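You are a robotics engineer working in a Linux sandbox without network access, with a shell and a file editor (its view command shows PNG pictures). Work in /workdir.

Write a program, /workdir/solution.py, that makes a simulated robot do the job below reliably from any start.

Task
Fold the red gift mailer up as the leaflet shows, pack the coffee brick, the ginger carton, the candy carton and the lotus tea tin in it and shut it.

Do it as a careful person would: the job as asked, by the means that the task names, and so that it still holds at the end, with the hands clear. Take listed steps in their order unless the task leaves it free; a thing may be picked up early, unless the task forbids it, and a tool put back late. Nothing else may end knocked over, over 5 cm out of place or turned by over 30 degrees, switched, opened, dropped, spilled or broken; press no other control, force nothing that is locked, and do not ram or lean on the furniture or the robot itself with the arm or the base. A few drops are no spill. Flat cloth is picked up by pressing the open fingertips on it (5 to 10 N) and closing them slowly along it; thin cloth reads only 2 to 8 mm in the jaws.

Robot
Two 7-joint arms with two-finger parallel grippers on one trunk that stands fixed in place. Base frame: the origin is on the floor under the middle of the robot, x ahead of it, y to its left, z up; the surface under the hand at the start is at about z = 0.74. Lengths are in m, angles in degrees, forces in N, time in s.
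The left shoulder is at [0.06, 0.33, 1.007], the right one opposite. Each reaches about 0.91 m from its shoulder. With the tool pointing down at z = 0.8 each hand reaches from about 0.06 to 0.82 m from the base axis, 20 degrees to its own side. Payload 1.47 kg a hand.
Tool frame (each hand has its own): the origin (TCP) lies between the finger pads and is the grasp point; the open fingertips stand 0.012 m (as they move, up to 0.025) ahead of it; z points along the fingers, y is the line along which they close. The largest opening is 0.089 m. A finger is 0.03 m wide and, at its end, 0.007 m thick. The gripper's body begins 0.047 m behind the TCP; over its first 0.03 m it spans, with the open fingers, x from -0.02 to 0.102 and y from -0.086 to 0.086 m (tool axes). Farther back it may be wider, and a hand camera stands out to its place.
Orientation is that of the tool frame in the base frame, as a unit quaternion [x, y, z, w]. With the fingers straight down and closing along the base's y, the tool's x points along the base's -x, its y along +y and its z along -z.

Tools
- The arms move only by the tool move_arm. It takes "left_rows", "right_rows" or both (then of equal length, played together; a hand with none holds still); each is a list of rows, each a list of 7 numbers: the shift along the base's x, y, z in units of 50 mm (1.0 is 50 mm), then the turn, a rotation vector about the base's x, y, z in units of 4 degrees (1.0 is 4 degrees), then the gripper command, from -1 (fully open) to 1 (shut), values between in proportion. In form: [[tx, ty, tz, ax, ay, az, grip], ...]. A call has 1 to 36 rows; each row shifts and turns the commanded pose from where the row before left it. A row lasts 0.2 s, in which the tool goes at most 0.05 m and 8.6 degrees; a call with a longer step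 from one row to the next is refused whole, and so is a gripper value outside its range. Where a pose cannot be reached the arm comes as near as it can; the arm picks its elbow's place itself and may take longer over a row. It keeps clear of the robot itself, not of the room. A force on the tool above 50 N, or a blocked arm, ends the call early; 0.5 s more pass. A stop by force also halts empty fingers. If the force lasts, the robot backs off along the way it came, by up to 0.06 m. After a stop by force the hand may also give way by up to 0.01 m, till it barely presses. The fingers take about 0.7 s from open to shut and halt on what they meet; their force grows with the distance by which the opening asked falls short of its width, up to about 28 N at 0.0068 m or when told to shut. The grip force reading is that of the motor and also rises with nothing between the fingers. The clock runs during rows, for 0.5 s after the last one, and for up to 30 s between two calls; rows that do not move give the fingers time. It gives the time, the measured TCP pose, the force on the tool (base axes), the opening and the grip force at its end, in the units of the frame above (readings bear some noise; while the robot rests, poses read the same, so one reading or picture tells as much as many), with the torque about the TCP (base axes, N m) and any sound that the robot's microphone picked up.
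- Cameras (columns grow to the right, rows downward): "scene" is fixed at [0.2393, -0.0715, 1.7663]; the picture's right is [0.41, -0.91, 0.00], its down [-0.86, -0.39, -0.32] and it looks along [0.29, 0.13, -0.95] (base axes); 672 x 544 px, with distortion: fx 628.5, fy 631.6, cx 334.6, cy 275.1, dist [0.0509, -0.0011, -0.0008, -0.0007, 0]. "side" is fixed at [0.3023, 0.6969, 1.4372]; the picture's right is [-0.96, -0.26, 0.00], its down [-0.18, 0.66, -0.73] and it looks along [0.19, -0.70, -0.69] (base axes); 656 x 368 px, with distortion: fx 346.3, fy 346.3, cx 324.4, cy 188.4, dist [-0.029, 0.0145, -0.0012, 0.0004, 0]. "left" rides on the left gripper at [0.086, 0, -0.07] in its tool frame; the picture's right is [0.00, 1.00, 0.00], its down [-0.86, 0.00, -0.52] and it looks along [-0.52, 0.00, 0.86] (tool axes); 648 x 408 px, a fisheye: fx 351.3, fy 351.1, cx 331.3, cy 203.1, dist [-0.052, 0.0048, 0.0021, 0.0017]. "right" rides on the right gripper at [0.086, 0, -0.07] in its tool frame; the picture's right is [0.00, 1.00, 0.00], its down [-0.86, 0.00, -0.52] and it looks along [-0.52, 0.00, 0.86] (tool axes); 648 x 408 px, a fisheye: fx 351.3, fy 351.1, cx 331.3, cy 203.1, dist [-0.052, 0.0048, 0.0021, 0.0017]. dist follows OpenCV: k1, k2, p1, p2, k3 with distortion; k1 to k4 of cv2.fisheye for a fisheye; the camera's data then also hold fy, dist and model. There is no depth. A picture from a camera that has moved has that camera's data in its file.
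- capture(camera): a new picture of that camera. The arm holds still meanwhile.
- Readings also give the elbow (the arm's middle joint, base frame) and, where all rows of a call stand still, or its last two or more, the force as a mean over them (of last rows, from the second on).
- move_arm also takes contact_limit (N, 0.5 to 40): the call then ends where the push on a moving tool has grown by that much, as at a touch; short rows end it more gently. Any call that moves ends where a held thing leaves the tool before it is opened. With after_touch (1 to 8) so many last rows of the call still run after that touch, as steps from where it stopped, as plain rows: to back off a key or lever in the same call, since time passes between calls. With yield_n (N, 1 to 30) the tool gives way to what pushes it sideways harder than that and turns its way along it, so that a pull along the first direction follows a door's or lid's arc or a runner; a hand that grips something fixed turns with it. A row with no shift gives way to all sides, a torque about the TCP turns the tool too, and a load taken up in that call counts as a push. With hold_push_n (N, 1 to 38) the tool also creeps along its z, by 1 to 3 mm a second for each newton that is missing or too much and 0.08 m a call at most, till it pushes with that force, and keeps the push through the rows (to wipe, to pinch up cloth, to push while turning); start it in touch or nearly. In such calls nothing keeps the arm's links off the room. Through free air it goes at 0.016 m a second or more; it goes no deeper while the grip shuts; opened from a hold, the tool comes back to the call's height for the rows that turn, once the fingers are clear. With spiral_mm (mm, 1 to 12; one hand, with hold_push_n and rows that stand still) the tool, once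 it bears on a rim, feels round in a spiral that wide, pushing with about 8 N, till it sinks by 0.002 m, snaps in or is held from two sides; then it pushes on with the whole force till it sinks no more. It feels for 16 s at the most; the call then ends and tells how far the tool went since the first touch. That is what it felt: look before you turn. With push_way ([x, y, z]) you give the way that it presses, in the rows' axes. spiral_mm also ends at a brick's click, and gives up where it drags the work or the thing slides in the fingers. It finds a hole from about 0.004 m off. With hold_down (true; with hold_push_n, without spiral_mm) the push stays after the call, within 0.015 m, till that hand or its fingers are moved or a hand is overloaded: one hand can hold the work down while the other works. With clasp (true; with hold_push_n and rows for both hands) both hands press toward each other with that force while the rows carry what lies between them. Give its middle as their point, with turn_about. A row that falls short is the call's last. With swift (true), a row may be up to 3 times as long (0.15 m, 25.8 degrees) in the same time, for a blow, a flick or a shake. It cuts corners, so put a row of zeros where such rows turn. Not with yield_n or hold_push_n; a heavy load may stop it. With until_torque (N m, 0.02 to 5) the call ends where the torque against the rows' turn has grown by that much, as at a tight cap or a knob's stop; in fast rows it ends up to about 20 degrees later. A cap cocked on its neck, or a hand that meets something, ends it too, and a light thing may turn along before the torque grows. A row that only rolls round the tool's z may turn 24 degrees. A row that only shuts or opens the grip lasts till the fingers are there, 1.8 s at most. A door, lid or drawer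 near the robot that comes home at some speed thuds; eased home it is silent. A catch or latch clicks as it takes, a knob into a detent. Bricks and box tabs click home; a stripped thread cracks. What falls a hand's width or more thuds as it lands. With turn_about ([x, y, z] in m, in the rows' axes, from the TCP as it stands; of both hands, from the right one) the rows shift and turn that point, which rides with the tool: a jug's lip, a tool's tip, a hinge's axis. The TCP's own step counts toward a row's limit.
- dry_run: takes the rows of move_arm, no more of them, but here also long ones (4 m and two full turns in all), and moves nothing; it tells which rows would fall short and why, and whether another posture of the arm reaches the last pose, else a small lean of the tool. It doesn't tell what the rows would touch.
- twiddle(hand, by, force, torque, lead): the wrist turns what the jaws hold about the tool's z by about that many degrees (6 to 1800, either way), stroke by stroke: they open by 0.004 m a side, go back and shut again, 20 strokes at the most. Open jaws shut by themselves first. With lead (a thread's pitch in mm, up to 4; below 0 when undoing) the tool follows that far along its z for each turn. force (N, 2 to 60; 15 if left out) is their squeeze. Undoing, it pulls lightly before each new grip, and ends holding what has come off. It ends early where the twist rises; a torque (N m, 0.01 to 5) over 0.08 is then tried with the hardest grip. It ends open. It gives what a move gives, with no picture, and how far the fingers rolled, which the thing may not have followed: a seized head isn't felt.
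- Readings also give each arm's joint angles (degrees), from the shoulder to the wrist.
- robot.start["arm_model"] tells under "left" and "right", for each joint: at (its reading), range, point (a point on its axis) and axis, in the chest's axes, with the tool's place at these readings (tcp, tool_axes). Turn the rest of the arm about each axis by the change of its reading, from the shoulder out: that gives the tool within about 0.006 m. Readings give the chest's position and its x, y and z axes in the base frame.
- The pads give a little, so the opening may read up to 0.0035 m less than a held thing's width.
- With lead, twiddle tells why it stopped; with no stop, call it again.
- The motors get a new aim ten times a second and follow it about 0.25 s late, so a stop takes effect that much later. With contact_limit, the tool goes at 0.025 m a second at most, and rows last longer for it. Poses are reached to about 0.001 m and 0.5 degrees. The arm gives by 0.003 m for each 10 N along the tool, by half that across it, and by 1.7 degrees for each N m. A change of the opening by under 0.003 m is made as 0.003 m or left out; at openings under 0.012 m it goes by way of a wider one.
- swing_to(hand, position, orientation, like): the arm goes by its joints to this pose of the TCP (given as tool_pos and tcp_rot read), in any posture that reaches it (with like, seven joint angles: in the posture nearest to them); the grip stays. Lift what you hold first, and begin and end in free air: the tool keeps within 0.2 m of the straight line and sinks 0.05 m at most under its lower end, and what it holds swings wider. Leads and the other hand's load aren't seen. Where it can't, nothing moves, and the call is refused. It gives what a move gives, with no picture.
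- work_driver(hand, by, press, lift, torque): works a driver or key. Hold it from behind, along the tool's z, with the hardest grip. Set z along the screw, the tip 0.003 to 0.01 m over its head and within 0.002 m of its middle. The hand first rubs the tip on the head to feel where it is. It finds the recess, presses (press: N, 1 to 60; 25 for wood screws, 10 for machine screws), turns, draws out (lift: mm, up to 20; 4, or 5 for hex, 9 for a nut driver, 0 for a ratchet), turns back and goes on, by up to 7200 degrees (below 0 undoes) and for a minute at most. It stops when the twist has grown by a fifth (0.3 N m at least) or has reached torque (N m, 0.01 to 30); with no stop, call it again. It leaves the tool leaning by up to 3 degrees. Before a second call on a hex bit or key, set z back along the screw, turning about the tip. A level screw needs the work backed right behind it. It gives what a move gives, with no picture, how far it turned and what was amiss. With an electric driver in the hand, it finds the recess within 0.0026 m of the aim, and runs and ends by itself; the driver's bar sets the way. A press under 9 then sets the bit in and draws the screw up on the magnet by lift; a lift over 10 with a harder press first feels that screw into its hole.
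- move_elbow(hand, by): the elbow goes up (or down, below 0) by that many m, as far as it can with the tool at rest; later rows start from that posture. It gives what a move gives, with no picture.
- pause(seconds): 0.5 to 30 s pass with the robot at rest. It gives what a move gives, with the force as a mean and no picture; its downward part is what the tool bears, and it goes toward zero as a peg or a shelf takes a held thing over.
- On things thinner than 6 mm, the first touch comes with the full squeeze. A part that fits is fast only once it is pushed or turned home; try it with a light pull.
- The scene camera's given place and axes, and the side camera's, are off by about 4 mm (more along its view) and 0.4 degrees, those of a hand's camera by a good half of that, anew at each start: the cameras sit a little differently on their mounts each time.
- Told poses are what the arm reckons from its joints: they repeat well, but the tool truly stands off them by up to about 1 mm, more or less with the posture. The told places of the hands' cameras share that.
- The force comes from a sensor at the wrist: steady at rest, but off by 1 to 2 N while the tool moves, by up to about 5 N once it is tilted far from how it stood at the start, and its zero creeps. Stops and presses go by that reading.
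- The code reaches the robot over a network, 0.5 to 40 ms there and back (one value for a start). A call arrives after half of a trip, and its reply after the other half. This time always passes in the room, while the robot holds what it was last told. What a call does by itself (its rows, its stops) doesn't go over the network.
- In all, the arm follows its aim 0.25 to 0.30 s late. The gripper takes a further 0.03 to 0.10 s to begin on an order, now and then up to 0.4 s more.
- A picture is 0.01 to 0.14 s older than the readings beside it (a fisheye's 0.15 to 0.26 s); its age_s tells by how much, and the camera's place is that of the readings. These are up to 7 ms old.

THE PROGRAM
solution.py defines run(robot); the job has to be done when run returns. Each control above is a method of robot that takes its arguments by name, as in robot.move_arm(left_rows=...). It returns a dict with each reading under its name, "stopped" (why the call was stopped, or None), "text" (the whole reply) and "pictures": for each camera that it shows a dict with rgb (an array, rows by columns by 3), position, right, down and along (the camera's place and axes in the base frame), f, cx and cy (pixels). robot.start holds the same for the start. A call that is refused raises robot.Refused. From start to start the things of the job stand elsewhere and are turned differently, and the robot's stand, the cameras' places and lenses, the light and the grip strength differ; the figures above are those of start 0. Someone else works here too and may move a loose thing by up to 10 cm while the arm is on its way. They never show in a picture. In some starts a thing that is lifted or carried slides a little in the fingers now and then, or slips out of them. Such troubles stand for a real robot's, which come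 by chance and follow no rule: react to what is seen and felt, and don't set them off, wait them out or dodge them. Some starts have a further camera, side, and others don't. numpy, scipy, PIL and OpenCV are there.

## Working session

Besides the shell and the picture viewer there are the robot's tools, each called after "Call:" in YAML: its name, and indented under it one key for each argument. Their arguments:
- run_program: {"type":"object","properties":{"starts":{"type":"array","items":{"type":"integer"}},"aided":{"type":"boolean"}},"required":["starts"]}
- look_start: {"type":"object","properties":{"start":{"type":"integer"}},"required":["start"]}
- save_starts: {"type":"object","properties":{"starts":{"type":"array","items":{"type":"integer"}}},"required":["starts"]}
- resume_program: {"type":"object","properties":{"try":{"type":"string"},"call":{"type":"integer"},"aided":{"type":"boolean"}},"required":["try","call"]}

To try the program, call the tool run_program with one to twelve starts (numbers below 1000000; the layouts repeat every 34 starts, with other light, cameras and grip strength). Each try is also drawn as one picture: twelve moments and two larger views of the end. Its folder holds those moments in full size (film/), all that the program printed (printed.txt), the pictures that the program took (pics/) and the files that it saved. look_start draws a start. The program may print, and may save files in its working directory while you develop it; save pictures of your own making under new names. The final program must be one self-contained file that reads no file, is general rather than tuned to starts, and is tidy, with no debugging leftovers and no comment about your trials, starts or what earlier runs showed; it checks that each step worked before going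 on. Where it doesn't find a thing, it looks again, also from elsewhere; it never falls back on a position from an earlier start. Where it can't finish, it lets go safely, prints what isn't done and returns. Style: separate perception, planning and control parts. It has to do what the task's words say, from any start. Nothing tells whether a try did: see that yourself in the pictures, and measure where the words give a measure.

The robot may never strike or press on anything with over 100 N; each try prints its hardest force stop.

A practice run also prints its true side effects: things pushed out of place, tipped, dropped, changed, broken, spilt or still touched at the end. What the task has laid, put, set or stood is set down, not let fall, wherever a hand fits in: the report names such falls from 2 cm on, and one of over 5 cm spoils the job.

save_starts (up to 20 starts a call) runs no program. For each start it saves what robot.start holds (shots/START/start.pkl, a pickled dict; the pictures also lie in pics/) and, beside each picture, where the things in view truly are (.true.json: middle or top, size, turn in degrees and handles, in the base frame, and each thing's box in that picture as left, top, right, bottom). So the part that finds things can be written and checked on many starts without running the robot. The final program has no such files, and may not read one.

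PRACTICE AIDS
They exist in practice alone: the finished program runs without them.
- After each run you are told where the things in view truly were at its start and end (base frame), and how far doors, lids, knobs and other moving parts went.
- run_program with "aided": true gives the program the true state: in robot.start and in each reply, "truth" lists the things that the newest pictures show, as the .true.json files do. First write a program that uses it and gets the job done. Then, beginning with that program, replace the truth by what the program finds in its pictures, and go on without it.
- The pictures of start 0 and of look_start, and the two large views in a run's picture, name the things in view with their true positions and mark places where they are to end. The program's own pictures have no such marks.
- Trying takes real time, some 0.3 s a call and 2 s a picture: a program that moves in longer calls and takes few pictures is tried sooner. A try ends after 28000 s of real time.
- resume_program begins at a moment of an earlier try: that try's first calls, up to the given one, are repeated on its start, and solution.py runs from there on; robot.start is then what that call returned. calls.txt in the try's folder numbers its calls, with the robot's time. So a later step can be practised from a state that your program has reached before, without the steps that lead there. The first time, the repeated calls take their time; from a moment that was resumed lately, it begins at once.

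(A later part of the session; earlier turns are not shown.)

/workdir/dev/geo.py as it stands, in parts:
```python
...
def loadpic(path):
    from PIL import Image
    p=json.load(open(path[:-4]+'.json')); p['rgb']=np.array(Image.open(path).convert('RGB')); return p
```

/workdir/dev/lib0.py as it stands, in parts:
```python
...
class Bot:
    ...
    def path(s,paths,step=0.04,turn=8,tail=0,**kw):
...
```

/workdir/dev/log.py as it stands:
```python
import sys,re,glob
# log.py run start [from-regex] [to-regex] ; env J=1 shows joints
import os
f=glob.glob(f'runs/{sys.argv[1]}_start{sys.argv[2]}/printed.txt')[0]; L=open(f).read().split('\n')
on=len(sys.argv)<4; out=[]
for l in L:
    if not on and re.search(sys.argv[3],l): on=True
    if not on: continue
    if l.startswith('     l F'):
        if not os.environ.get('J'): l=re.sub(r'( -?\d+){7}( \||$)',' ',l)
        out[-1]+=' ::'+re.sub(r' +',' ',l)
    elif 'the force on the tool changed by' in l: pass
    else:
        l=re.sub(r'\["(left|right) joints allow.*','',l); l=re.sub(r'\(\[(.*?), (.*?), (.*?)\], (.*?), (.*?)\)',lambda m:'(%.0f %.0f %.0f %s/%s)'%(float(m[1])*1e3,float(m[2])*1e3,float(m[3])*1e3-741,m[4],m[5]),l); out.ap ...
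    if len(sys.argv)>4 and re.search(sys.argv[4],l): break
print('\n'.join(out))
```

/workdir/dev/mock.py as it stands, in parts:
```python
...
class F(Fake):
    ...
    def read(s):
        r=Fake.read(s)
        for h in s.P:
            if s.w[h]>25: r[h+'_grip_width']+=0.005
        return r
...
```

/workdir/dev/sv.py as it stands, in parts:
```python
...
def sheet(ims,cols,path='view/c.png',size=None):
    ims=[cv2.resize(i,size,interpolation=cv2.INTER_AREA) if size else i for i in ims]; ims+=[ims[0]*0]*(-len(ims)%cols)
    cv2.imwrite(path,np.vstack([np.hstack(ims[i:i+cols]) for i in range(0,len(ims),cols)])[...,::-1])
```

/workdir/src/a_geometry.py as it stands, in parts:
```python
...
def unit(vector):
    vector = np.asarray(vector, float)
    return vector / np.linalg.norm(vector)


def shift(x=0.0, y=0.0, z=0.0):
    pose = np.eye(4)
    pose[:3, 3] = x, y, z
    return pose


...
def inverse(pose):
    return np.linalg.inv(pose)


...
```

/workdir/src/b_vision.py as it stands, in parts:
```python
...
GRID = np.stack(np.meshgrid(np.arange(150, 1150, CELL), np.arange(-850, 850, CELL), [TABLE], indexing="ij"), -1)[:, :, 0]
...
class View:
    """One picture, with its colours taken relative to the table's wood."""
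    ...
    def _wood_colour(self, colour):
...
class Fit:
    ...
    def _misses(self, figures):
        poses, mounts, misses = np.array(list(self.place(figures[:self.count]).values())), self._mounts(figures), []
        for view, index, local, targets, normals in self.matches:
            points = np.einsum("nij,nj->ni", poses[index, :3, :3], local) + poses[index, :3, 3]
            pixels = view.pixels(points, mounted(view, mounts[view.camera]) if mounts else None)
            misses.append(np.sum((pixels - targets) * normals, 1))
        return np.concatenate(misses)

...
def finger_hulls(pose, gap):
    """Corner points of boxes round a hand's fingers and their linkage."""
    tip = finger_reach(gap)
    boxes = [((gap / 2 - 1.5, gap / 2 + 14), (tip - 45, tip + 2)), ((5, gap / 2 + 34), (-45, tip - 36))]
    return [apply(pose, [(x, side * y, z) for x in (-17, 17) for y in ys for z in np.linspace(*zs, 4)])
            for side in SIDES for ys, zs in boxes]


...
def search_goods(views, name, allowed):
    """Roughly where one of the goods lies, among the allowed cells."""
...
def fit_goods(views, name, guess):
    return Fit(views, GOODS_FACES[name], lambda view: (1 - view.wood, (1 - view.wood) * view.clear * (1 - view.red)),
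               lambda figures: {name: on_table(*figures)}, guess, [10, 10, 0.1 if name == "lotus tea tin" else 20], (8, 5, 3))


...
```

```bash
cd /workdir; python dev/log.py 053 3 goal 'relaxed' | grep -v " miss"; echo; J=1 python dev/log.py 053 12 'see slope' 'relaxed' | grep -v " miss"; echo;  python dev/log.py 053 21 'see slope' 'rolled' | grep -v " miss"
```

```text
goal [475. 0.]
 see coffee brick [419.5 134.8 49.1] err [-1.5 -1.2 0.1] n 33 0.70 like 0.84
[gripped coffee brick] t 19.8 (539 -190 0 129.0/0)  :: l F[-0.2 -0. 0.2] w48.0 r F[-0.1 -0.1 0.1] w88.8 
set down at [0.3 1.3 0.5] [-0.5 0.5 -0.8]
 see ginger carton [530.6 195.7 -84.3] err [ 0.6 -2.3 -0.3] n 28 0.64 like 0.65
[gripped ginger carton] t 34.3 (539 -190 0 129.0/0)  :: l F[-0.1 0.1 0.1] w43.2 r F[ 0.4 0.3 -0.1] w88.8 
set down at [-0.9 -0.6 0.2] [-0.2 0.3 0.5]
 see mailer [ 538.6 -190.4 128.7] err [-0.4 -0.4 -0.3] n 431 1.00
[pressing] t 48.4 (539 -190 1 129.0/0)  :: l F[-1.1 0.8 3.3] w0.0 r F[-1.1 0.3 4.7] w0.0 
[drawn] t 53.1 (558 0 0 130.0/0)  :: l F[-0.6 -2.4 6.4] w0.0 r F[ 0. -3.4 7.2] w0.0 
 see mailer [557.3 -0. 130.1] err [-0.7 -1. 0.1] n 434 1.00
[pressing] t 59.1 (558 1 0 130.0/0)  :: l F[-2.3 0.8 6.3] w0.0 r F[-0.7 -0.9 3.7] w0.0 
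[drawn] t 61.9 (557 26 0 130.0/0)  :: l F[-0.2 -2.4 5.1] w0.0 r F[ 1.1 -2.5 4.7] w0.0 
 see mailer [556.1 26.2 130.1] err [-0.9 0.2 0.1] n 441 1.00
[pressing] t 67.2 (557 26 0 130.0/0)  :: l F[-2.4 0.9 6. ] w0.0 r F[-1.3 -2.3 6.4] w0.0 
[drawn] t 70.0 (548 48 0 160.0/0)  :: l F[1.5 0.3 5.1] w0.0 r F[-2.6 -1.7 7. ] w0.0 
 see mailer [547.5 47. 159.7] err [-0.5 -1. -0.3] n 442 0.97
[pressing] t 75.7 (549 48 1 159.0/0)  :: l F[-1.6 0.8 4.3] w0.0 r F[-0.3 -1.6 4.7] w0.0 
[drawn] t 80.4 (534 56 1 -171.0/0)  :: l F[1.8 1.7 5.8] w0.0 r F[-2.7 -1.9 5.7] w0.0 
 see mailer [ 533.2 55.1 -170.2] err [ 0.2 -0.9 -0.2] n 441 0.96
[pressing] t 86.6 (534 56 1 -171.0/0)  :: l F[-2.1 0.8 5. ] w0.0 r F[-0.3 -0.7 5. ] w0.0 
[drawn] t 89.4 (527 51 0 -153.0/0)  :: l F[2.2 0.7 4.7] w0.0 r F[-2.9 -1.4 6.5] w0.0 
 see mailer [ 525.8 50.5 -152.9] err [-1.2 -0.5 0.1] n 381 0.82
[pressing] t 95.6 (527 51 1 -153.0/0)  :: l F[-1. 0.3 3.6] w0.0 r F[-0.9 -0.8 4.2] w0.0 
[drawn] t 98.3 (505 42 1 -153.0/0)  :: l F[1.4 0.6 3.4] w0.0 r F[2.3 0.6 3.4] w0.0 
 see mailer [ 504. 41.1 -152.8] err [ 0. -0.9 0.2] n 422 0.93
[pressing] t 104.1 (505 42 1 -153.0/0)  :: l F[-1.5 0.7 5.6] w0.0 r F[-0.3 -0.7 4.3] w0.0 
[drawn] t 106.8 (499 35 0 -133.0/0)  :: l F[2.3 0.3 5.7] w0.0 r F[-2.5 -1.6 6.3] w0.0 
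 see mailer [ 497.9 34.3 -132.4] err [-0.1 -0.7 0.6] n 463 0.99
[pressing] t 113.5 (499 35 0 -133.0/0)  :: l F[-2.4 1. 5.2] w0.0 r F[-1.1 -0.5 4.7] w0.0 
[drawn] t 116.3 (477 11 0 -101.0/0)  :: l F[1.6 1.1 5.2] w0.0 r F[-2.3 -2.2 6.7] w0.0 
 see mailer [ 476.1 10.5 -100.9] err [ 0.1 -0.5 0.1] n 489 0.98
[pressing] t 122.9 (477 11 1 -101.0/0)  :: l F[-1.6 0.7 5.5] w0.0 r F[-1.3 -0.8 5.1] w0.0 
[drawn] t 125.6 (476 3 1 -92.0/0)  :: l F[2.2 1. 4.5] w0.0 r F[-1.8 -0.8 5.4] w0.0 
 see mailer [475.5 2.2 -91.8] err [-0.5 -0.8 0.2] n 486 0.96
 see blank [475.3 1.6 -91.9] err [-0.7 -1.4 0.1] n 1484 1.00
 see coffee brick [393.2 300.7 -86.6] err [-0.8 -1.3 3.4] n 126 0.74 like 0.97
 see ginger carton [569.8 300. 90. ] err [-0.2 -2. 0. ] n 214 0.83 like 1.00
 see candy carton [ 464.5 -487.6 2.8] err [ 0.5 -1.6 -0.2] n 116 0.93 like 1.00
 see lotus tea tin [ 557.1 -473.4 24. ] err [-0.9 0.6 0. ] n 151 0.86 like 0.99
[ear lifted] t 165.3 (476 3 1 -92.0/0) rf=14 :: l F[-4.1 2.8 14.6] w0.0 r F[ 0.7 -0.3 0. ] w59.6 
[ear pinched] t 172.3 (477 2 1 -92.0/0) rf=55 :: l F[-3.9 3.2 16.3] w0.0 r F[1.8 0.5 0.5] w2.8 
[wall up] t 179.5 (476 1 1 -91.0/0) F=64 rf=54 :: l F[ 0.2 0.2 -0.2] w30.0 r F[-2.7 -5.8 6.3] w3.2 
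[handover] t 184.0 (476 1 1 -91.0/0) F=64 rf=54 :: l F[ 0.1 -0. 0.3] w2.8 r F[-2.5 -4.9 6. ] w2.8 
[ear flat] t 192.1 (475 1 1 -92.0/0) F=88 rf=-30 :: l F[-0.9 1. 1.8] w3.2 r F[ 1.5 -1. 0.5] w0.0 
[front over] t 202.3 (476 1 0 -92.0/0) F=139 rf=-9 lf=-7 :: l F[ 0.7 -0.9 3.1] w2.8 r F[ 0.4 -0.3 0.2] w0.0 
 see slope [-17.3 -0.3 1.4 0.1 -1. 0.4 0. ] 386 0.9796954314720813 17
[at wing] t 217.0 (473 2 191 -92.0/17) F=43 rf=-4 :: l F[ 0. -0.1 -0.6] w2.8 r F[ 0.2 -2.9 -2.6] w60.0 
[back up] t 223.7 (499 -1 2 -90.0/1) F=78 B=96 L=13 rf=-4 :: l F[-2.9 3.3 4.1] w3.2 r F[ 4.4 -4.8 0.1] w3.2 
[back over] t 237.4 (491 3 1 -89.0/0) L=-27 rf=-4 rb=-4 :: l F[0. 0.1 0. ] w24.0 r F[-3. -5.6 13.3] w3.2 
[released] t 242.8 (484 2 0 -90.0/0) F=77 :: l F[0.1 0.2 0. ] w24.0 r F[ 0.6 -1.7 -1.7] w60.4 
 see mailer [484.3 0.8 -90.2] err [ 0.3 -1.2 -0.2] F=77(77) B=74(96) L=-8(-27) rf=0(-4) n 532 0.95
[back ear] t 268.0 (484 3 1 -90.0/0) F=87 B=69 rf=-4 rb=152 :: l F[0. 0.9 0.1] w2.8 r F[ 0.4 -1.3 -0.4] w0.0 
[front ear] t 279.5 (484 2 1 -90.0/0) F=88 B=69 rf=156 rb=86 :: l F[-1.2 0.5 0.1] w3.2 r F[ 0.7 -0.6 0.3] w0.0 
[ears] t 281.4 (484 3 1 -90.0/0) F=88 rf=89 rb=86 :: l F[-0.4 0.5 0. ] w2.8 r F[ 0.3 -0.3 0.2] w0.0 
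[back ear] t 301.2 (484 2 1 -90.0/0) F=88 B=67 rf=89 rb=86 lb=154 :: l F[-1. 1.1 0.2] w0.0 r F[ 1.6 -0.9 0.7] w2.8 
[front ear] t 312.6 (483 3 1 -90.0/1) F=88 B=68 rf=89 lf=158 rb=86 lb=88 :: l F[ 0.7 0.5 -0.4] w0.0 r F[-0.1 0. 0.6] w3.2 
[ears] t 314.6 (483 3 1 -90.0/1) F=88 rf=89 lf=90 rb=86 lb=88 :: l F[ 0.3 0.4 -0.2] w0.0 r F[0.8 0.2 0.6] w2.8 
 see mailer [482.1 1.4 -90.3] err [-0.9 -1.6 -0.3] B=67(68) L=-10(-10) lf=85(90) rf=85(89) lb=85(88) rb=87(86) n 388 0.92
[ears pinched] t 322.4 (480 4 1 -90.0/0) F=67 B=67 rf=89 lf=93 lb=93 :: l F[ 0.2 0.5 -0.2] w3.2 r F[1.9 0. 1. ] w2.8 
[pushed] t 326.6 (480 2 1 -90.0/0) F=69 B=69 rf=89 lf=97 lb=97 :: l F[-5.3 -1.5 18.6] w3.6 r F[2.1 0.4 0.9] w30.0 
[pushed] t 327.8 (481 1 1 -91.0/0) F=79 B=82 rf=89 lf=92 lb=92 :: l F[-3.4 1.8 9.6] w3.2 r F[2.2 0.3 0.8] w30.0 
[pushed] t 328.7 (481 1 1 -91.0/0) F=83 B=86 rf=89 lf=92 lb=92 :: l F[-2.9 1.4 8.1] w3.2 r F[2.2 0.4 0.8] w30.0 
[pushed] t 329.7 (481 1 1 -91.0/0) F=85 B=88 rf=89 lf=91 lb=91 :: l F[-2.7 1.3 9.4] w3.2 r F[2.1 0.3 0.8] w30.0 
[relaxed] t 330.7 (481 1 0 -91.0/0) F=85 B=88 rf=89 lf=91 lb=91

 see slope [-15.9 -2.1 -0.3 -1.3 -2.8 0.1 0.4] 358 0.9546666666666667 17
[at wing] t 170.3 (417 -3 192 -88.0/17) F=43 rf=-3 :: l F[ 0.1 -0.3 -0.3] w2.7 4 -38 50 142 7 45 140 | r F[0.3 1.5 1.1] w60.1 139 -78 -122 81 31 76 -13
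[back up] t 177.0 (498 -1 1 -90.0/0) F=77 B=88 L=21 :: l F[-2.2 -0.6 1.4] w3.2 11 15 30 135 -38 26 163 | r F[3.4 0.9 5.1] w3.2 105 -82 -103 131 -0 29 -119
[back over] t 190.0 (499 2 1 -87.0/1) L=-24 rf=-3 rb=-4 rw=4 :: l F[-0.1 -0.2 0.2] w23.9 9 -19 23 158 -0 28 122 | r F[-3.4 -0.4 16.1] w4.8 100 -84 -106 138 -3 27 -122
[released] t 195.0 (484 0 0 -89.0/0) F=77 :: l F[ 0. -0.1 0.2] w23.9 9 -19 23 158 -0 28 122 | r F[0.3 1.5 1.2] w60.5 110 -75 -106 111 9 54 -94
 see mailer [484.6 0.9 -89.2] err [ 0.6 0.9 -0.2] F=77(77) B=72(88) L=-3(-24) rf=0(-3) n 440 0.91
[back ear] t 220.0 (485 1 1 -89.0/0) F=87 B=64 rf=-3 rb=153 :: l F[ 0.1 -0.2 0.4] w2.7 123 -67 -100 139 -77 43 -14 | r F[-0.5 0.6 0.8] w0.0 123 -79 -109 124 -52 29 -144
[front ear] t 231.5 (484 1 1 -89.0/0) F=88 B=65 rf=154 rb=87 :: l F[-0.6 -0.4 0.3] w3.2 123 -67 -100 139 -77 43 -14 | r F[ 0.2 -0. 0.1] w0.0 139 -49 -109 128 -57 42 -114
[ears] t 233.5 (485 1 1 -89.0/0) F=88 rf=88 rb=87 :: l F[ 0. -0.2 0.1] w2.7 123 -67 -100 139 -77 43 -14 | r F[0. 0. 0.2] w0.0 119 -45 -93 132 -47 50 -125
[back ear] t 253.8 (487 1 1 -89.0/1) F=87 B=66 rf=88 rb=87 lb=150 :: l F[-0.7 -0.4 0. ] w0.0 117 -99 -102 124 -75 44 -130 | r F[0.1 0. 0.4] w3.2 137 -30 -113 144 -22 14 -52
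[front ear] t 265.2 (486 2 1 -89.0/1) F=87 B=66 rf=88 lf=160 rb=87 lb=85 :: l F[ 0.9 -0.3 0.2] w0.0 133 -71 -98 127 -76 61 -104 | r F[-0.9 0.8 0.3] w3.2 137 -30 -113 144 -22 14 -52
[ears] t 267.2 (487 2 1 -89.0/1) F=87 rf=88 lf=91 rb=87 lb=85 :: l F[ 0. -0.3 0.2] w0.0 118 -68 -86 132 -66 67 -112 | r F[-0.4 0.7 0.3] w2.7 137 -30 -113 144 -22 14 -52
 see mailer [487.4 2.8 -89.2] err [ 0.4 0.8 -0.2] B=65(66) L=-4(-3) lf=85(91) rf=85(88) lb=85(85) rb=86(87) n 390 0.98
[ears pinched] t 274.8 (489 3 1 -89.0/0) F=65 B=65 rf=88 lf=90 lb=85 :: l F[-0.1 0.1 0.1] w2.7 138 -62 -100 120 -70 68 -107 | r F[-0.5 0.5 0.9] w2.7 174 -16 -141 160 1 -25 -67
[pushed] t 279.1 (488 3 0 -89.0/0) F=77 B=60 rf=88 lf=90 lb=85 :: l F[2.4 0. 5. ] w2.7 139 -63 -101 120 -71 68 -107 | r F[-0.5 0.4 0.7] w30.0 125 6 -110 158 -73 -22 -2
[pushed] t 280.3 (486 4 0 -89.0/0) F=84 B=57 rf=88 lf=90 lb=84 :: l F[1.9 0. 4.2] w2.7 139 -63 -102 120 -72 67 -107 | r F[-0.5 0.3 0.6] w30.0 125 6 -110 158 -73 -22 -2
[pushed] t 281.3 (486 4 0 -89.0/0) F=87 B=56 rf=88 lf=91 lb=84 :: l F[1.3 0.3 4.6] w2.7 140 -64 -103 120 -72 67 -106 | r F[-0.5 0.4 0.5] w30.0 125 6 -110 158 -73 -22 -2
[pushed] t 282.3 (486 4 0 -89.0/0) F=89 B=56 rf=88 lf=90 lb=84 :: l F[1.2 0.4 7.3] w2.7 140 -64 -103 120 -72 67 -106 | r F[-0.5 0.4 0.6] w30.0 125 6 -110 158 -73 -22 -2
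[relaxed] t 283.3 (485 4 0 -89.0/0) F=89 B=56 rf=88 lf=90 lb=84

 see slope [-15.5 -2. 2.3 -0.8 -3. 0.2 0.3] 392 0.9924050632911392 17
[at wing] t 154.4 (424 -6 192 -88.0/17) F=43 rf=-3 :: l F[-1.3 1.2 -0.7] w2.8 r F[ 0.3 -0.8 0. ] w60.1 
[back up] t 161.2 (500 -2 1 -90.0/0) F=76 B=94 L=15 rf=-3 :: l F[-2.4 1.2 2.1] w3.2 r F[ 2.6 -1.3 5.5] w3.2 
[back over] t 174.4 (497 0 1 -88.0/0) L=-31 rf=-3 rb=-10 rw=2 :: l F[-0.4 0.8 -0.3] w23.9 r F[-2.4 -3.4 14.9] w3.2 
[released] t 179.2 (490 0 0 -90.0/0) F=76 :: l F[ 0.3 0.8 -0.2] w23.9 r F[ 0. -0.5 0.2] w60.1 
 see mailer [489.8 0.1 -89.5] err [-0.2 0.1 0.5] F=76(76) B=77(94) L=-11(-31) rf=0(-3) n 493 0.97
[back ear] t 204.3 (490 2 1 -89.0/0) F=87 B=69 rf=-3 rb=154 :: l F[0.6 0.1 1.5] w2.8 r F[-0.1 -0.6 0.3] w0.0 
[front ear] t 215.8 (489 1 1 -90.0/0) F=88 B=69 rf=156 rb=88 :: l F[-0.7 0.1 1.3] w3.2 r F[ 1.1 -0.2 0.4] w0.0 
[ears] t 217.8 (490 1 1 -89.0/0) F=88 rf=89 rb=86 :: l F[0.2 0.1 1.4] w2.8 r F[ 0. -0.2 0.2] w0.0 
[back ear] t 237.6 (491 2 1 -90.0/1) F=87 B=70 rf=88 rb=86 lb=154 :: l F[0.2 0.1 2.4] w0.0 r F[ 0.5 -0.4 0.4] w2.8 
[front ear] t 249.2 (490 2 1 -89.0/1) F=87 B=70 rf=88 lf=159 rb=86 lb=88 :: l F[0.9 0.4 0.7] w0.0 r F[-0.4 -0.2 0.5] w3.2 
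[ears] t 251.2 (491 2 1 -89.0/1) F=87 rf=88 lf=91 rb=86 lb=88 :: l F[0.2 0.3 0.8] w0.0 r F[0.3 0.1 0.4] w2.8 
 see mailer [490.4 1.6 -89.3] err [-0.6 -0.4 -0.3] B=70(70) L=-13(-12) lf=85(91) rf=85(88) lb=85(88) rb=88(86) n 356 0.91
[ears pinched] t 258.8 (490 3 1 -89.0/0) F=71 B=70 rf=88 lf=92 rb=86 lb=92 :: l F[0.2 0.8 0.2] w3.2 r F[ 0.1 -0.4 0.6] w2.8 
[pushed] t 262.7 (490 2 0 -89.0/0) F=76 B=76 rf=88 lf=93 lb=93 :: l F[-2.3 1.6 12.8] w3.2 r F[-0.1 -0.2 -0.2] w30.0 
[pushed] t 263.9 (490 2 0 -89.0/0) F=85 B=84 rf=88 lf=92 lb=92 :: l F[-1. 2.1 8.3] w3.2 r F[ 0.1 -0.4 0. ] w30.0 
[pushed] t 265.0 (490 2 1 -89.0/0) F=88 B=88 rf=88 lf=91 lb=91 :: l F[-1.2 1.4 7.7] w3.2 r F[ 0.1 -0.3 0.1] w30.0 
[pushed] t 266.0 (490 2 0 -89.0/0) F=92 B=92 rf=88 lf=91 lb=91 :: l F[-1.6 2.3 6.7] w3.2 r F[ 0. -0.5 0. ] w30.0 
[relaxed] t 267.0 (490 2 0 -89.0/0) F=92 B=92 rf=88 lf=91 lb=91 :: l F[-0.4 1. 2.6] w3.2 r F[0. 0. 0.1] w30.0 
[under] t 271.4 (489 2 16 -89.0/9) B=91 Lo=9 lf=91 lb=91 :: l F[ 1.2 -0.7 3.5] w3.2 r F[ 0.6 -0.9 -0.1] w0.0 
[over] t 276.5 (490 1 0 -89.0/0) Ro=90 Rt=67 Ri=29 rf=90 lf=90 rb=90 lb=90 :: l F[0.6 1.6 3. ] w3.2 r F[-0.5 -0.2 3.6] w56.0 
[down] t 278.9 (490 0 0 -89.0/0) Ro=88 Rt=72 Ri=85 rf=90 lf=90 rb=90 lb=90 :: l F[0.8 0.8 3.6] w3.2 r F[-0.4 -0.2 0.9] w32.3 
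[nearly] t 281.1 (490 2 1 -89.0/0) Ro=90 Rt=68 Ri=109 rf=90 lf=91 rb=90 lb=91 :: l F[-0.1 2.3 3.9] w3.2 r F[ 0.1 -2.3 -0.6] w12.7 
[squeezed] t 282.4 (490 2 1 -89.0/0) Ro=90 Rt=68 Ri=112 rf=90 lf=91 rb=90 lb=91 :: l F[0.2 2.9 4.6] w3.2 r F[-0.1 -3. -0.1] w9.2 
[rolled] t 284.6 (490 -1 0 -89.0/0) Ro=60 Rt=40 Ri=65 rf=89 lf=89 rb=88 lb=90
```

```bash
cd /workdir; for r in 036 042 043 044; do python dev/log.py $r 0 | grep -v " miss" | cut -c1-170; echo; done; python dev/log.py 053 21 'under' 'rolled' | grep miss;  grep -n "" runs/053_start21/calls.txt | sed -n '196,218p' | cut -c1-150; ls runs/053_start21/pics | grep png | tail -12
```

```text
[down] t 145.4 (499 12 2 -91.0/1) F=88 Ro=90 Rt=58 Ri=121 rf=90 rb=90 :: l F[ 1.4 -1.3 -0.7] w2.9 r F[-1.1 -0.9 12.9] w9.1 
[down] t 146.4 (499 12 2 -91.0/1) F=88 Ro=90 Rt=60 Ri=120 rf=90 rb=90 :: l F[ 1.1 -1.2 -0.7] w2.9 r F[-2.1 -1.8 16.7] w9.1 
[down] t 147.3 (499 12 2 -91.0/1) F=88 Ro=90 Rt=61 Ri=119 rf=90 rb=90 :: l F[ 0.9 -1.1 -0.9] w2.9 r F[-2.2 -2.1 17.2] w9.1 
[down] t 148.3 (499 13 2 -91.0/1) F=88 Ro=90 Rt=61 Ri=119 rf=90 rb=90 :: l F[ 0.8 -0.6 -0.8] w3.2 r F[-1.7 -2.1 17.4] w9.1 
[down] t 149.3 (499 13 2 -91.0/1) F=88 Ro=90 Rt=61 Ri=118 rf=90 rb=90 :: l F[ 1. -0.2 -0.7] w3.2 r F[-1.8 -2.1 17.7] w9.1 
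[down] t 150.2 (499 13 2 -91.0/1) F=88 B=82 Ro=90 Rt=61 Ri=118 rf=90 rb=90 :: l F[ 0.8 -0.3 -0.6] w3.2 r F[-0.7 -0.9 17.6] w9.1 
[open] t 152.2 (499 12 2 -91.0/1) F=88 B=82 Ro=90 Rt=56 Ri=114 rf=90 rb=90 :: l F[ 0.2 -0.5 -0.2] w2.9 r F[-0. 0.9 1.1] w24.0 
TROUBLE the right hand fell short of a pose by 5 mm and 0 degrees
[trouble] t 153.4 (499 12 2 -91.0/0) F=88 Ro=51 Rt=32 Ri=70 rf=85 rb=80 :: l F[ 0. 0.2 -0.3] w2.9 r F[ 0. -0.1 0.2] w23.7 


[low] t 195.2 (495 4 1 -90.0/0) Ro=89 Rt=86 Ri=75 rf=89 lf=89 rb=90 lb=89 :: l F[ 0.2 -0.2 0.1] w3.2 r F[0.6 0.4 1.1] w33.6 
[a] t 196.5 (495 2 2 -90.0/0) Ro=89 Rt=77 Ri=93 rf=89 lf=88 rb=90 lb=88 :: l F[-0.1 -2.6 -0.1] w3.2 r F[0.1 2.9 0.1] w19.5 
 >> 197.5 stopped in row 3 (right hand): the held thing left the tool; the commanded pose is now the measured one
[b] t 198.7 (495 3 1 -90.0/0) Ro=90 Rt=70 Ri=109 rf=90 lf=89 rb=90 lb=89 :: l F[ 0. -0.6 -0.2] w3.2 r F[ 0.2 0.7 -0.3] w11.5 
[c] t 200.0 (495 3 1 -90.0/0) Ro=90 Rt=70 Ri=110 rf=90 lf=89 rb=90 lb=89 :: l F[ 0.1 -1.9 0.3] w3.2 r F[0.1 1.9 0.1] w9.1 
[d] t 201.7 (495 1 1 -90.0/0) Ro=90 Rt=70 Ri=110 rf=90 lf=88 rb=90 lb=88 :: l F[-0.1 -3.1 2.8] w3.2 r F[0.4 3.5 0. ] w11.2 
[e] t 202.9 (495 3 1 -90.0/0) Ro=90 Rt=74 Ri=106 rf=90 lf=89 rb=90 lb=89 :: l F[ 0.3 -0.7 0.3] w3.2 r F[-1.4 0.9 3.5] w9.1 
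[end] t 204.0 (495 4 1 -90.0/0) Ro=90 Rt=75 Ri=104 rf=90 lf=89 rb=90 lb=89 :: l F[0.1 0. 0.1] w3.2 r F[ 0.2 -0.1 -0. ] w27.5 


 >> 208.2 heard: click, click
[p62] t 208.2 (494 4 0 -90.0/0) Ro=90 Rt=80 Ri=99 rf=90 lf=90 lb=90 :: l F[ 0.2 0. -0.1] w2.9 r F[-0.2 -0.7 3.3] w0.0 
[p59] t 209.4 (494 4 0 -90.0/0) Ro=90 Rt=80 Ri=99 rf=90 lf=90 lb=90 :: l F[ 0.4 -0.1 -0.1] w2.9 r F[ 0.2 -0.7 7.6] w0.0 
[p56] t 210.5 (494 4 0 -90.0/0) Ro=90 Rt=84 Ri=96 rf=90 lf=90 lb=90 :: l F[ 0.8 0. -0.1] w2.9 r F[-1.8 -3.3 13.6] w0.0 
[p53] t 211.7 (494 4 0 -90.0/0) Ro=90 Rt=87 Ri=93 rf=90 lf=90 lb=90 :: l F[ 1.1 0. -0.1] w2.9 r F[-3.6 -3.6 18. ] w0.0 
[p50] t 212.8 (494 4 0 -90.0/0) Ro=90 Rt=92 Ri=88 rf=90 lf=90 lb=90 :: l F[ 1.4 0.1 -0.1] w2.9 r F[-5.3 -5.6 23.9] w0.0 
[off] t 213.7 (494 4 1 -90.0/0) Ro=90 Rt=91 Ri=88 rf=90 lf=90 lb=90 :: l F[-0.4 0.4 0.1] w2.9 r F[0.1 0. 0. ] w0.0 
[end] t 218.7 (494 4 0 -90.0/0) Ro=90 Rt=91 Ri=88 rf=90 lf=88 lb=87 :: l F[-0.2 0.5 -0.2] w30.1 r F[0.1 0.2 0. ] w0.0 
[end] t 229.3 (494 4 0 -90.0/0) Ro=90 Rt=91 Ri=88 rf=90 lf=88 lb=87 :: l F[ 0.1 0.3 -0.2] w30.1 r F[0.2 0. 0. ] w0.0 


[held] t 219.4 (494 3 1 -90.0/0) Ro=90 Rt=90 Ri=90 rf=90 lf=88 rb=90 lb=87 :: l F[ 0.5 0.3 -0.1] w30.1 r F[0.4 0.3 0. ] w9.6 
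[under] t 222.5 (495 1 15 -90.0/8) F=87 Ro=90 Rt=90 Ri=90 rf=90 rb=90 :: l F[0. 0.3 0. ] w0.0 r F[0.2 0.4 0. ] w9.6 
[over] t 227.6 (495 4 1 -90.0/0) Ro=90 Rt=90 Ri=90 Lo=90 Lt=80 Li=12 rf=90 lf=90 rb=90 lb=90 :: l F[0.8 0. 1.9] w56.8 r F[0.2 0.7 0.1] w9.6 
[down] t 230.0 (495 4 1 -90.0/0) Ro=90 Rt=90 Ri=90 Lo=89 Lt=98 Li=62 rf=90 lf=90 rb=90 lb=90 :: l F[ 0.5 -1.6 1.9] w32.0 r F[ 0.4 0.7 -0.1] w9.6 
[nearly] t 231.5 (495 5 1 -90.0/0) Ro=90 Rt=90 Ri=90 Lo=90 Lt=71 Li=104 rf=90 lf=90 rb=90 lb=90 :: l F[-0.2 -3.5 0.1] w14.7 r F[0.4 3.4 0.1] w9.6 
[squeezed] t 232.9 (495 4 1 -90.0/0) Ro=90 Rt=90 Ri=90 Lo=90 Lt=70 Li=110 rf=90 lf=90 rb=90 lb=90 :: l F[-0. -2.8 0.4] w9.1 r F[0.3 2.7 0.1] w9.6 
[rolled] t 235.0 (495 3 1 -90.0/0) Ro=90 Rt=90 Ri=90 Lo=90 Lt=77 Li=103 rf=90 lf=90 rb=90 :: l F[0.1 0.3 0.3] w28.5 r F[ 0.2 -0.2 0.1] w9.6 
 >> 237.7 heard: click, click
[seated 50] t 240.5 (495 3 1 -90.0/0) Ro=90 Rt=90 Ri=90 Lo=90 Lt=90 Li=89 rf=90 lf=90 rb=90 lb=90 :: l F[-5.3 5.3 23.2] w0.0 r F[ 1.4 -1. 0. ] w9.6 
[end] t 244.7 (495 3 0 -90.0/0) Ro=90 Rt=89 Ri=90 Lo=90 Lt=90 Li=89 rf=90 lf=90 rb=90 lb=90 :: l F[-0.2 0.3 -0.2] w0.0 r F[0.1 0. 0. ] w29.6 


 miss right 272.8 [ 1.7 0.8 -2.9] F 1.0 
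 miss right 278.9 [ 1.8 1.1 -2.4] F 1.0 
 miss right 281.1 [ 2.5 0.4 -3. ] F 2.4 
 miss right 282.4 [ 2.2 0.7 -2.6] F 3.0 
 miss right 283.6 [ 1.9 1.6 -2.6] F 1.1 
 miss right 284.6 [ 1.9 0.7 -2.2] F 0.6 
196:196 267.0 s move_arm
197:197 267.0 s capture
198:198 267.0 s capture
199:199 267.1 s capture
200:200 270.2 s move_arm
201:201 271.4 s move_arm
202:202 271.4 s capture
203:203 272.8 s move_arm
204:204 276.5 s move_arm
205:205 276.5 s capture
206:206 278.9 s move_arm
207:207 278.9 s capture
208:208 281.1 s move_arm
209:209 281.1 s capture
210:210 282.4 s move_arm
211:211 282.5 s capture
212:212 283.6 s move_arm
213:213 284.6 s move_arm
214:214 284.6 s capture
215:215 286.0 s move_arm
216:216 287.4 s move_arm
217:217 288.3 s move_arm
218:218 289.3 s move_arm
220_scene.png
222_side.png
223_scene.png
224_left.png
227_side.png
230_side.png
232_side.png
234_side.png
237_side.png
240_side.png
245_side.png
249_side.png
```

```bash
cd /workdir; ls runs/053_start7/pics | grep png | tr '\n' ' '; python - <<'EOF'
import cv2,glob,numpy as np
fs=sorted(glob.glob('/workdir/runs/053_start7/pics/*left.png'))[4:8]+[f for f in sorted(glob.glob('/workdir/runs/053_start30/pics/*.png')) if 'left' in f or 'right' in f][-22:][:8]
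print(fs)
ims=[cv2.resize(cv2.imread(f),None,fx=.66,fy=.66,interpolation=cv2.INTER_AREA) for f in fs]
for i,f in zip(ims,fs): cv2.putText(i,f[-13:],(4,16),0,.6,(255,255,0),1)
cv2.imwrite('/workdir/view/c.png',np.vstack([np.hstack(ims[i:i+4]) for i in range(0,12,4)]))
EOF
```

```text
000_left.png 000_right.png 000_scene.png 000_side.png 004_left.png 005_right.png 006_scene.png 008_left.png 009_right.png 012_left.png 013_right.png 015_left.png 017_left.png 023_left.png 026_left.png 029_right.png 034_right.png 044_right.png 046_right.png 049_right.png 051_right.png 056_right.png 066_side.png ['/workdir/runs/053_start7/pics/015_left.png', '/workdir/runs/053_start7/pics/017_left.png', '/workdir/runs/053_start7/pics/023_left.png', '/workdir/runs/053_start7/pics/026_left.png', '/workdir/runs/053_start30/pics/305_left.png', '/workdir/runs/053_start30/pics/306_right.png', '/workdir/runs/053_start30/pics/310_left.png', '/workdir/runs/053_start30/pics/315_left.png', '/workdir/runs/053_start30/pics/319_right.png', '/workdir/runs/053_start30/pics/324_right.png', '/workdir/runs/053_start30/pics/327_right.png', '/workdir/runs/053_start30/pics/328_left.png']
```

View /workdir/view/c.png

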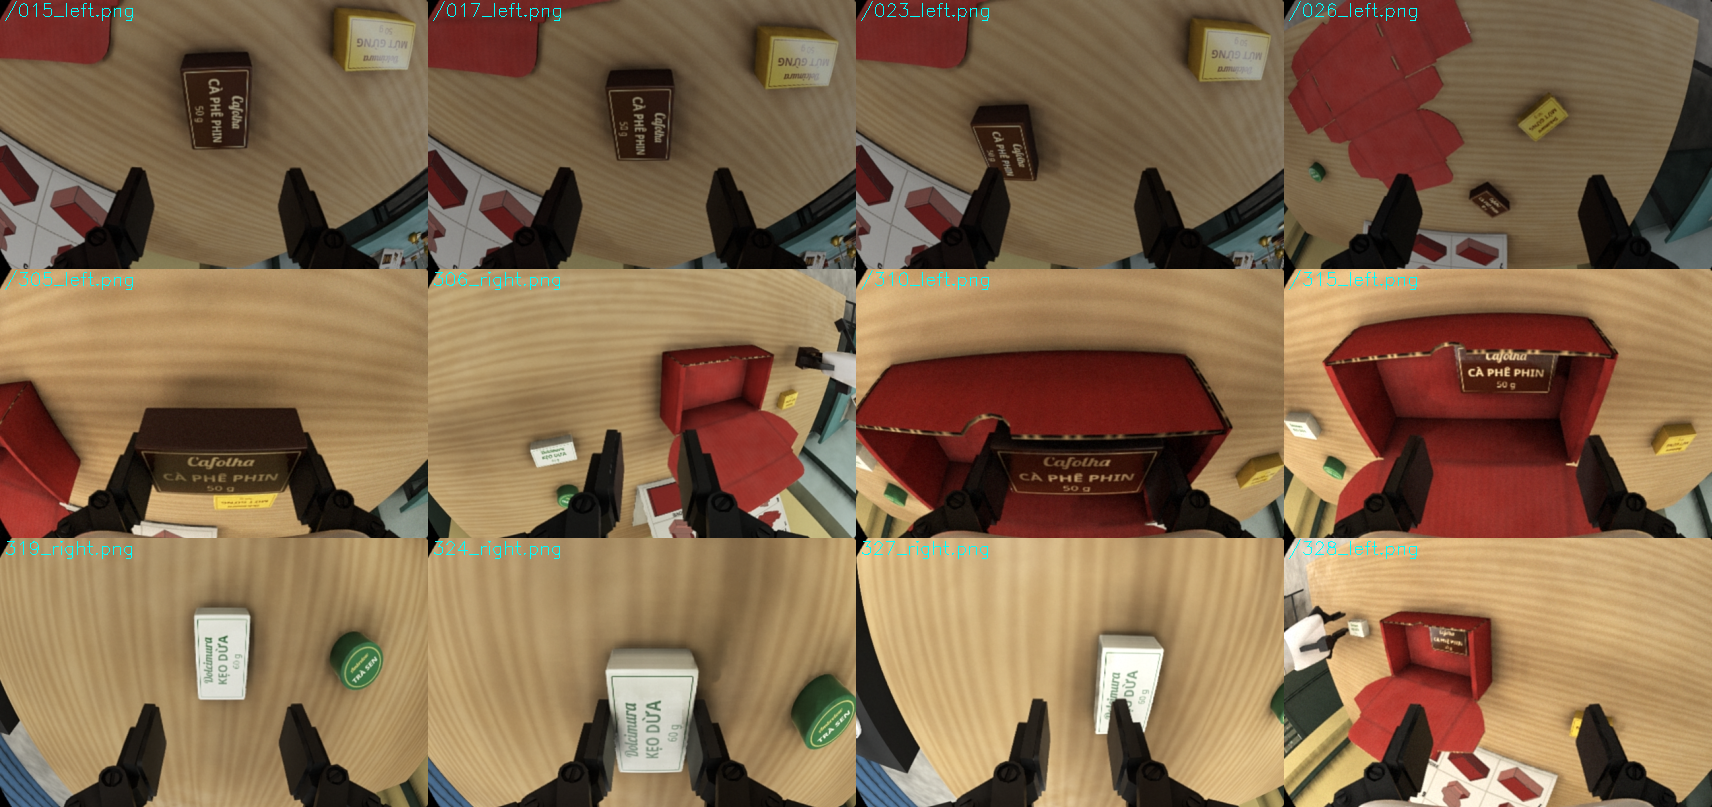

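```bash
cd /workdir; cat > dev/vv.py <<'EOF'
import sys,glob,time; sys.path.insert(0,'/workdir/dev'); import sv,geo; from sv import sheet
exec(''.join(open(f).read() for f in sorted(glob.glob('/workdir/src/[a-z]*.py')))+open('/workdir/dev/real.py').read())
def pic(run,start,name):
    f=glob.glob(f'/workdir/runs/{run}_start{start}/pics/{name}*.png')[0]; cam=f[:-4].split('_')[-1]; p=geo.loadpic(f); return cam,p
def hand_of(p):
    told=shift(*np.multiply(p['position'],1000)); told[:3,:3]=np.array([p['right'],p['down'],p['along']]).T
    c=shift(86,0,-70); a=unit((-0.52,0,0.86)); c[:3,:3]=np.array([Y,np.cross(a,Y),a]).T; return told@inverse(c)
def vw(run,start,name,gap=60):
    cam,p=pic(run,start,name); return View(cam,p,finger_hulls(hand_of(p),gap) if cam in('left','right') else ())
def grey(l): return np.dstack([(np.clip(l,0,1)*255).astype(np.uint8)]*3)
def drawfit(fit,k=1.0):
    out=[]; ms=fit._misses(np.concatenate([fit.values]+[fit.mounts[c] for c in fit.cameras])); i=0
    for view,index,local,t,n in fit.matches:
        im=cv2.resize(view.lens['rgb'],None,fx=k,fy=k,interpolation=cv2.INTER_CUBIC)
        for p,nn in zip(t,n):
            m=ms[i]; i+=1; q=(p+.5)*k-.5; cv2.circle(im,tuple(q.round().astype(int).tolist()),2,(0,255,0) if abs(m)<1.5 else (0,0,255),-1)
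        out.append(im)
    return out
EOF
cat > /tmp/t.py <<'EOF'
exec(open('dev/vv.py').read())
ims=[]
for r,s,n,name in (('053',7,'015','coffee brick'),('053',7,'017','coffee brick'),('053',7,'023','coffee brick')):
    v=vw(r,s,n,72); g=search_goods([v],name,np.ones(GRID.shape[:2],bool)&(GRID[...,1]>150)); f=fit_goods([v],name,g); print(g,f.values,f.support)
    ims+=[drawfit(f)[0],grey(v.wood),grey(v.like[name]),grey(v.red)]
sheet(ims,4,size=(432,272))
EOF
python /tmp/t.py
```

```text
[1038.  178.  -12.] [1037.1  178.    -1.9] 8
[1042.  173.  -12.] [1038.3  173.1   -1.7] 8
[1061.  170.  -12.] [1061.  170.  -12.] 0
```

View /workdir/view/c.png

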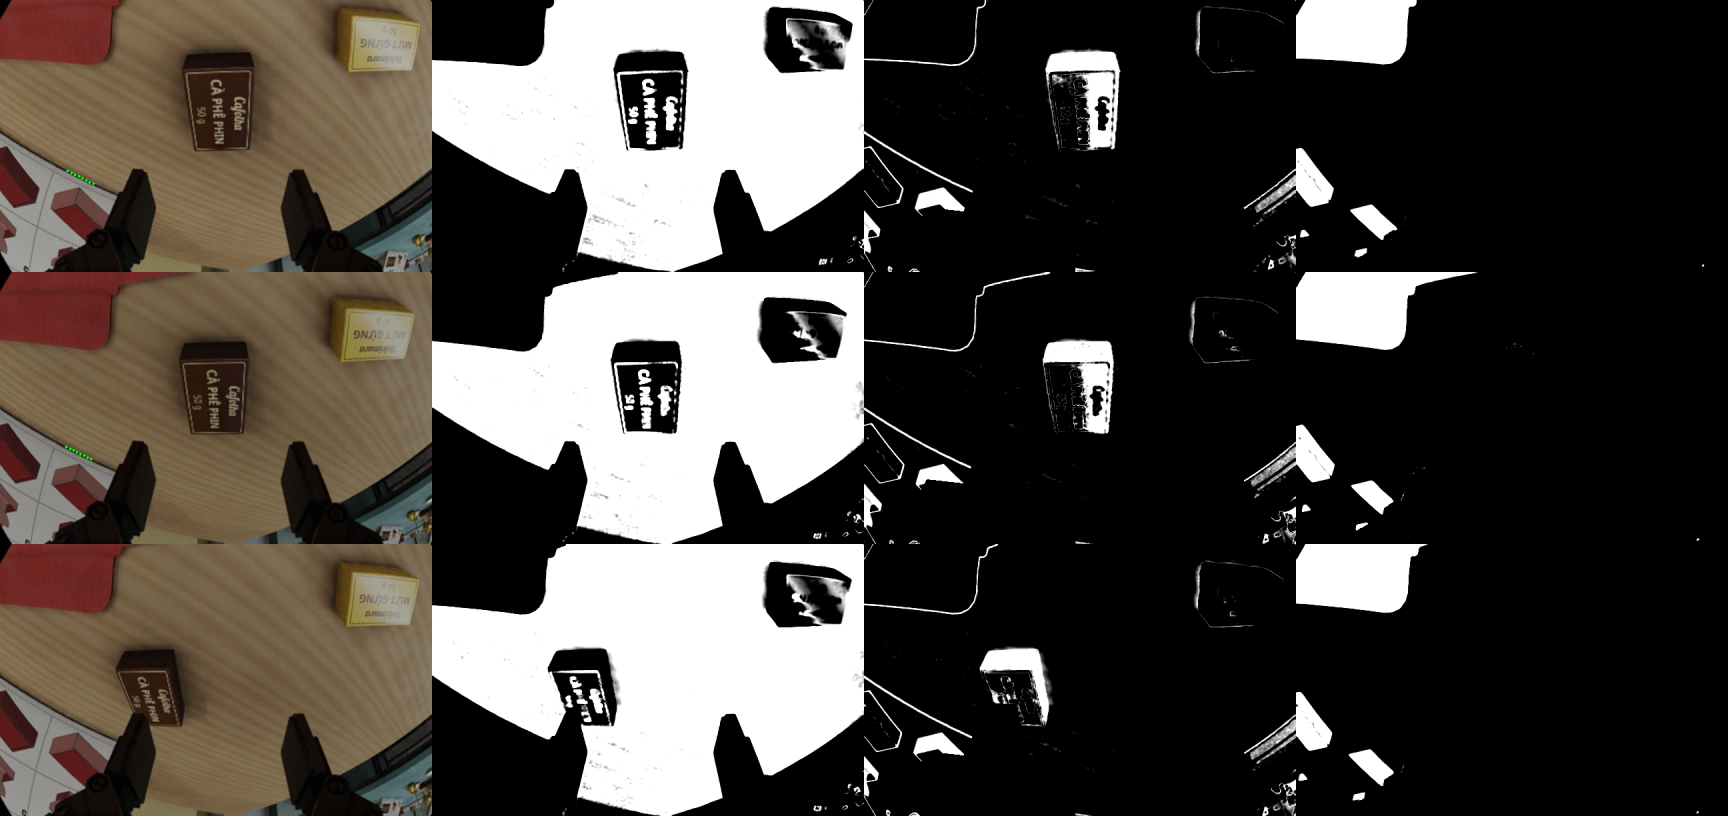

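```bash
cd /workdir; ls runs/053_start7/pics | head -8; cat > /tmp/t.py <<'EOF'
exec(open('dev/vv.py').read())
for r,s,n,pts in (('053',7,'015',[(290,110),(350,100),(330,90),(295,200)]),('053',30,'305',[(320,230),(250,280)]),('053',30,'315',[(290,140),(350,140),(200,180)])):
    v=vw(r,s,n); rgb=cv2.GaussianBlur(v.lens['rgb'].astype(np.float32),(0,0),.9)+4; log=np.log(rgb); col=np.dstack([log[...,0]-log[...,1],log[...,2]-log[...,1],log.mean(2)]); w=v._wood_colour(col)
    print(w,[np.round(col[y,x]-w,2).tolist() for x,y in pts])
EOF
python /tmp/t.py
```

```text
000_left.json
000_left.png
000_right.json
000_right.png
000_scene.json
000_scene.png
000_side.json
000_side.png
[ 0.1 -0.3  4.7] [[-0.0, 0.019999999552965164, -0.25], [0.2199999988079071, 0.09000000357627869, -1.149999976158142], [0.30000001192092896, -0.009999999776482582, -1.7999999523162842], [0.36000001430511475, -0.3199999928474426, -1.2899999618530273]]
[ 0.2 -0.4  5. ] [[0.28999999165534973, 0.07000000029802322, -1.6299999952316284], [0.09000000357627869, -0.07999999821186066, -1.0199999809265137]]
[ 0.2 -0.4  5. ] [[0.4000000059604645, 0.07000000029802322, -1.100000023841858], [0.30000001192092896, 0.10000000149011612, -1.059999942779541], [0.9200000166893005, 0.20000000298023224, -1.0]]
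```

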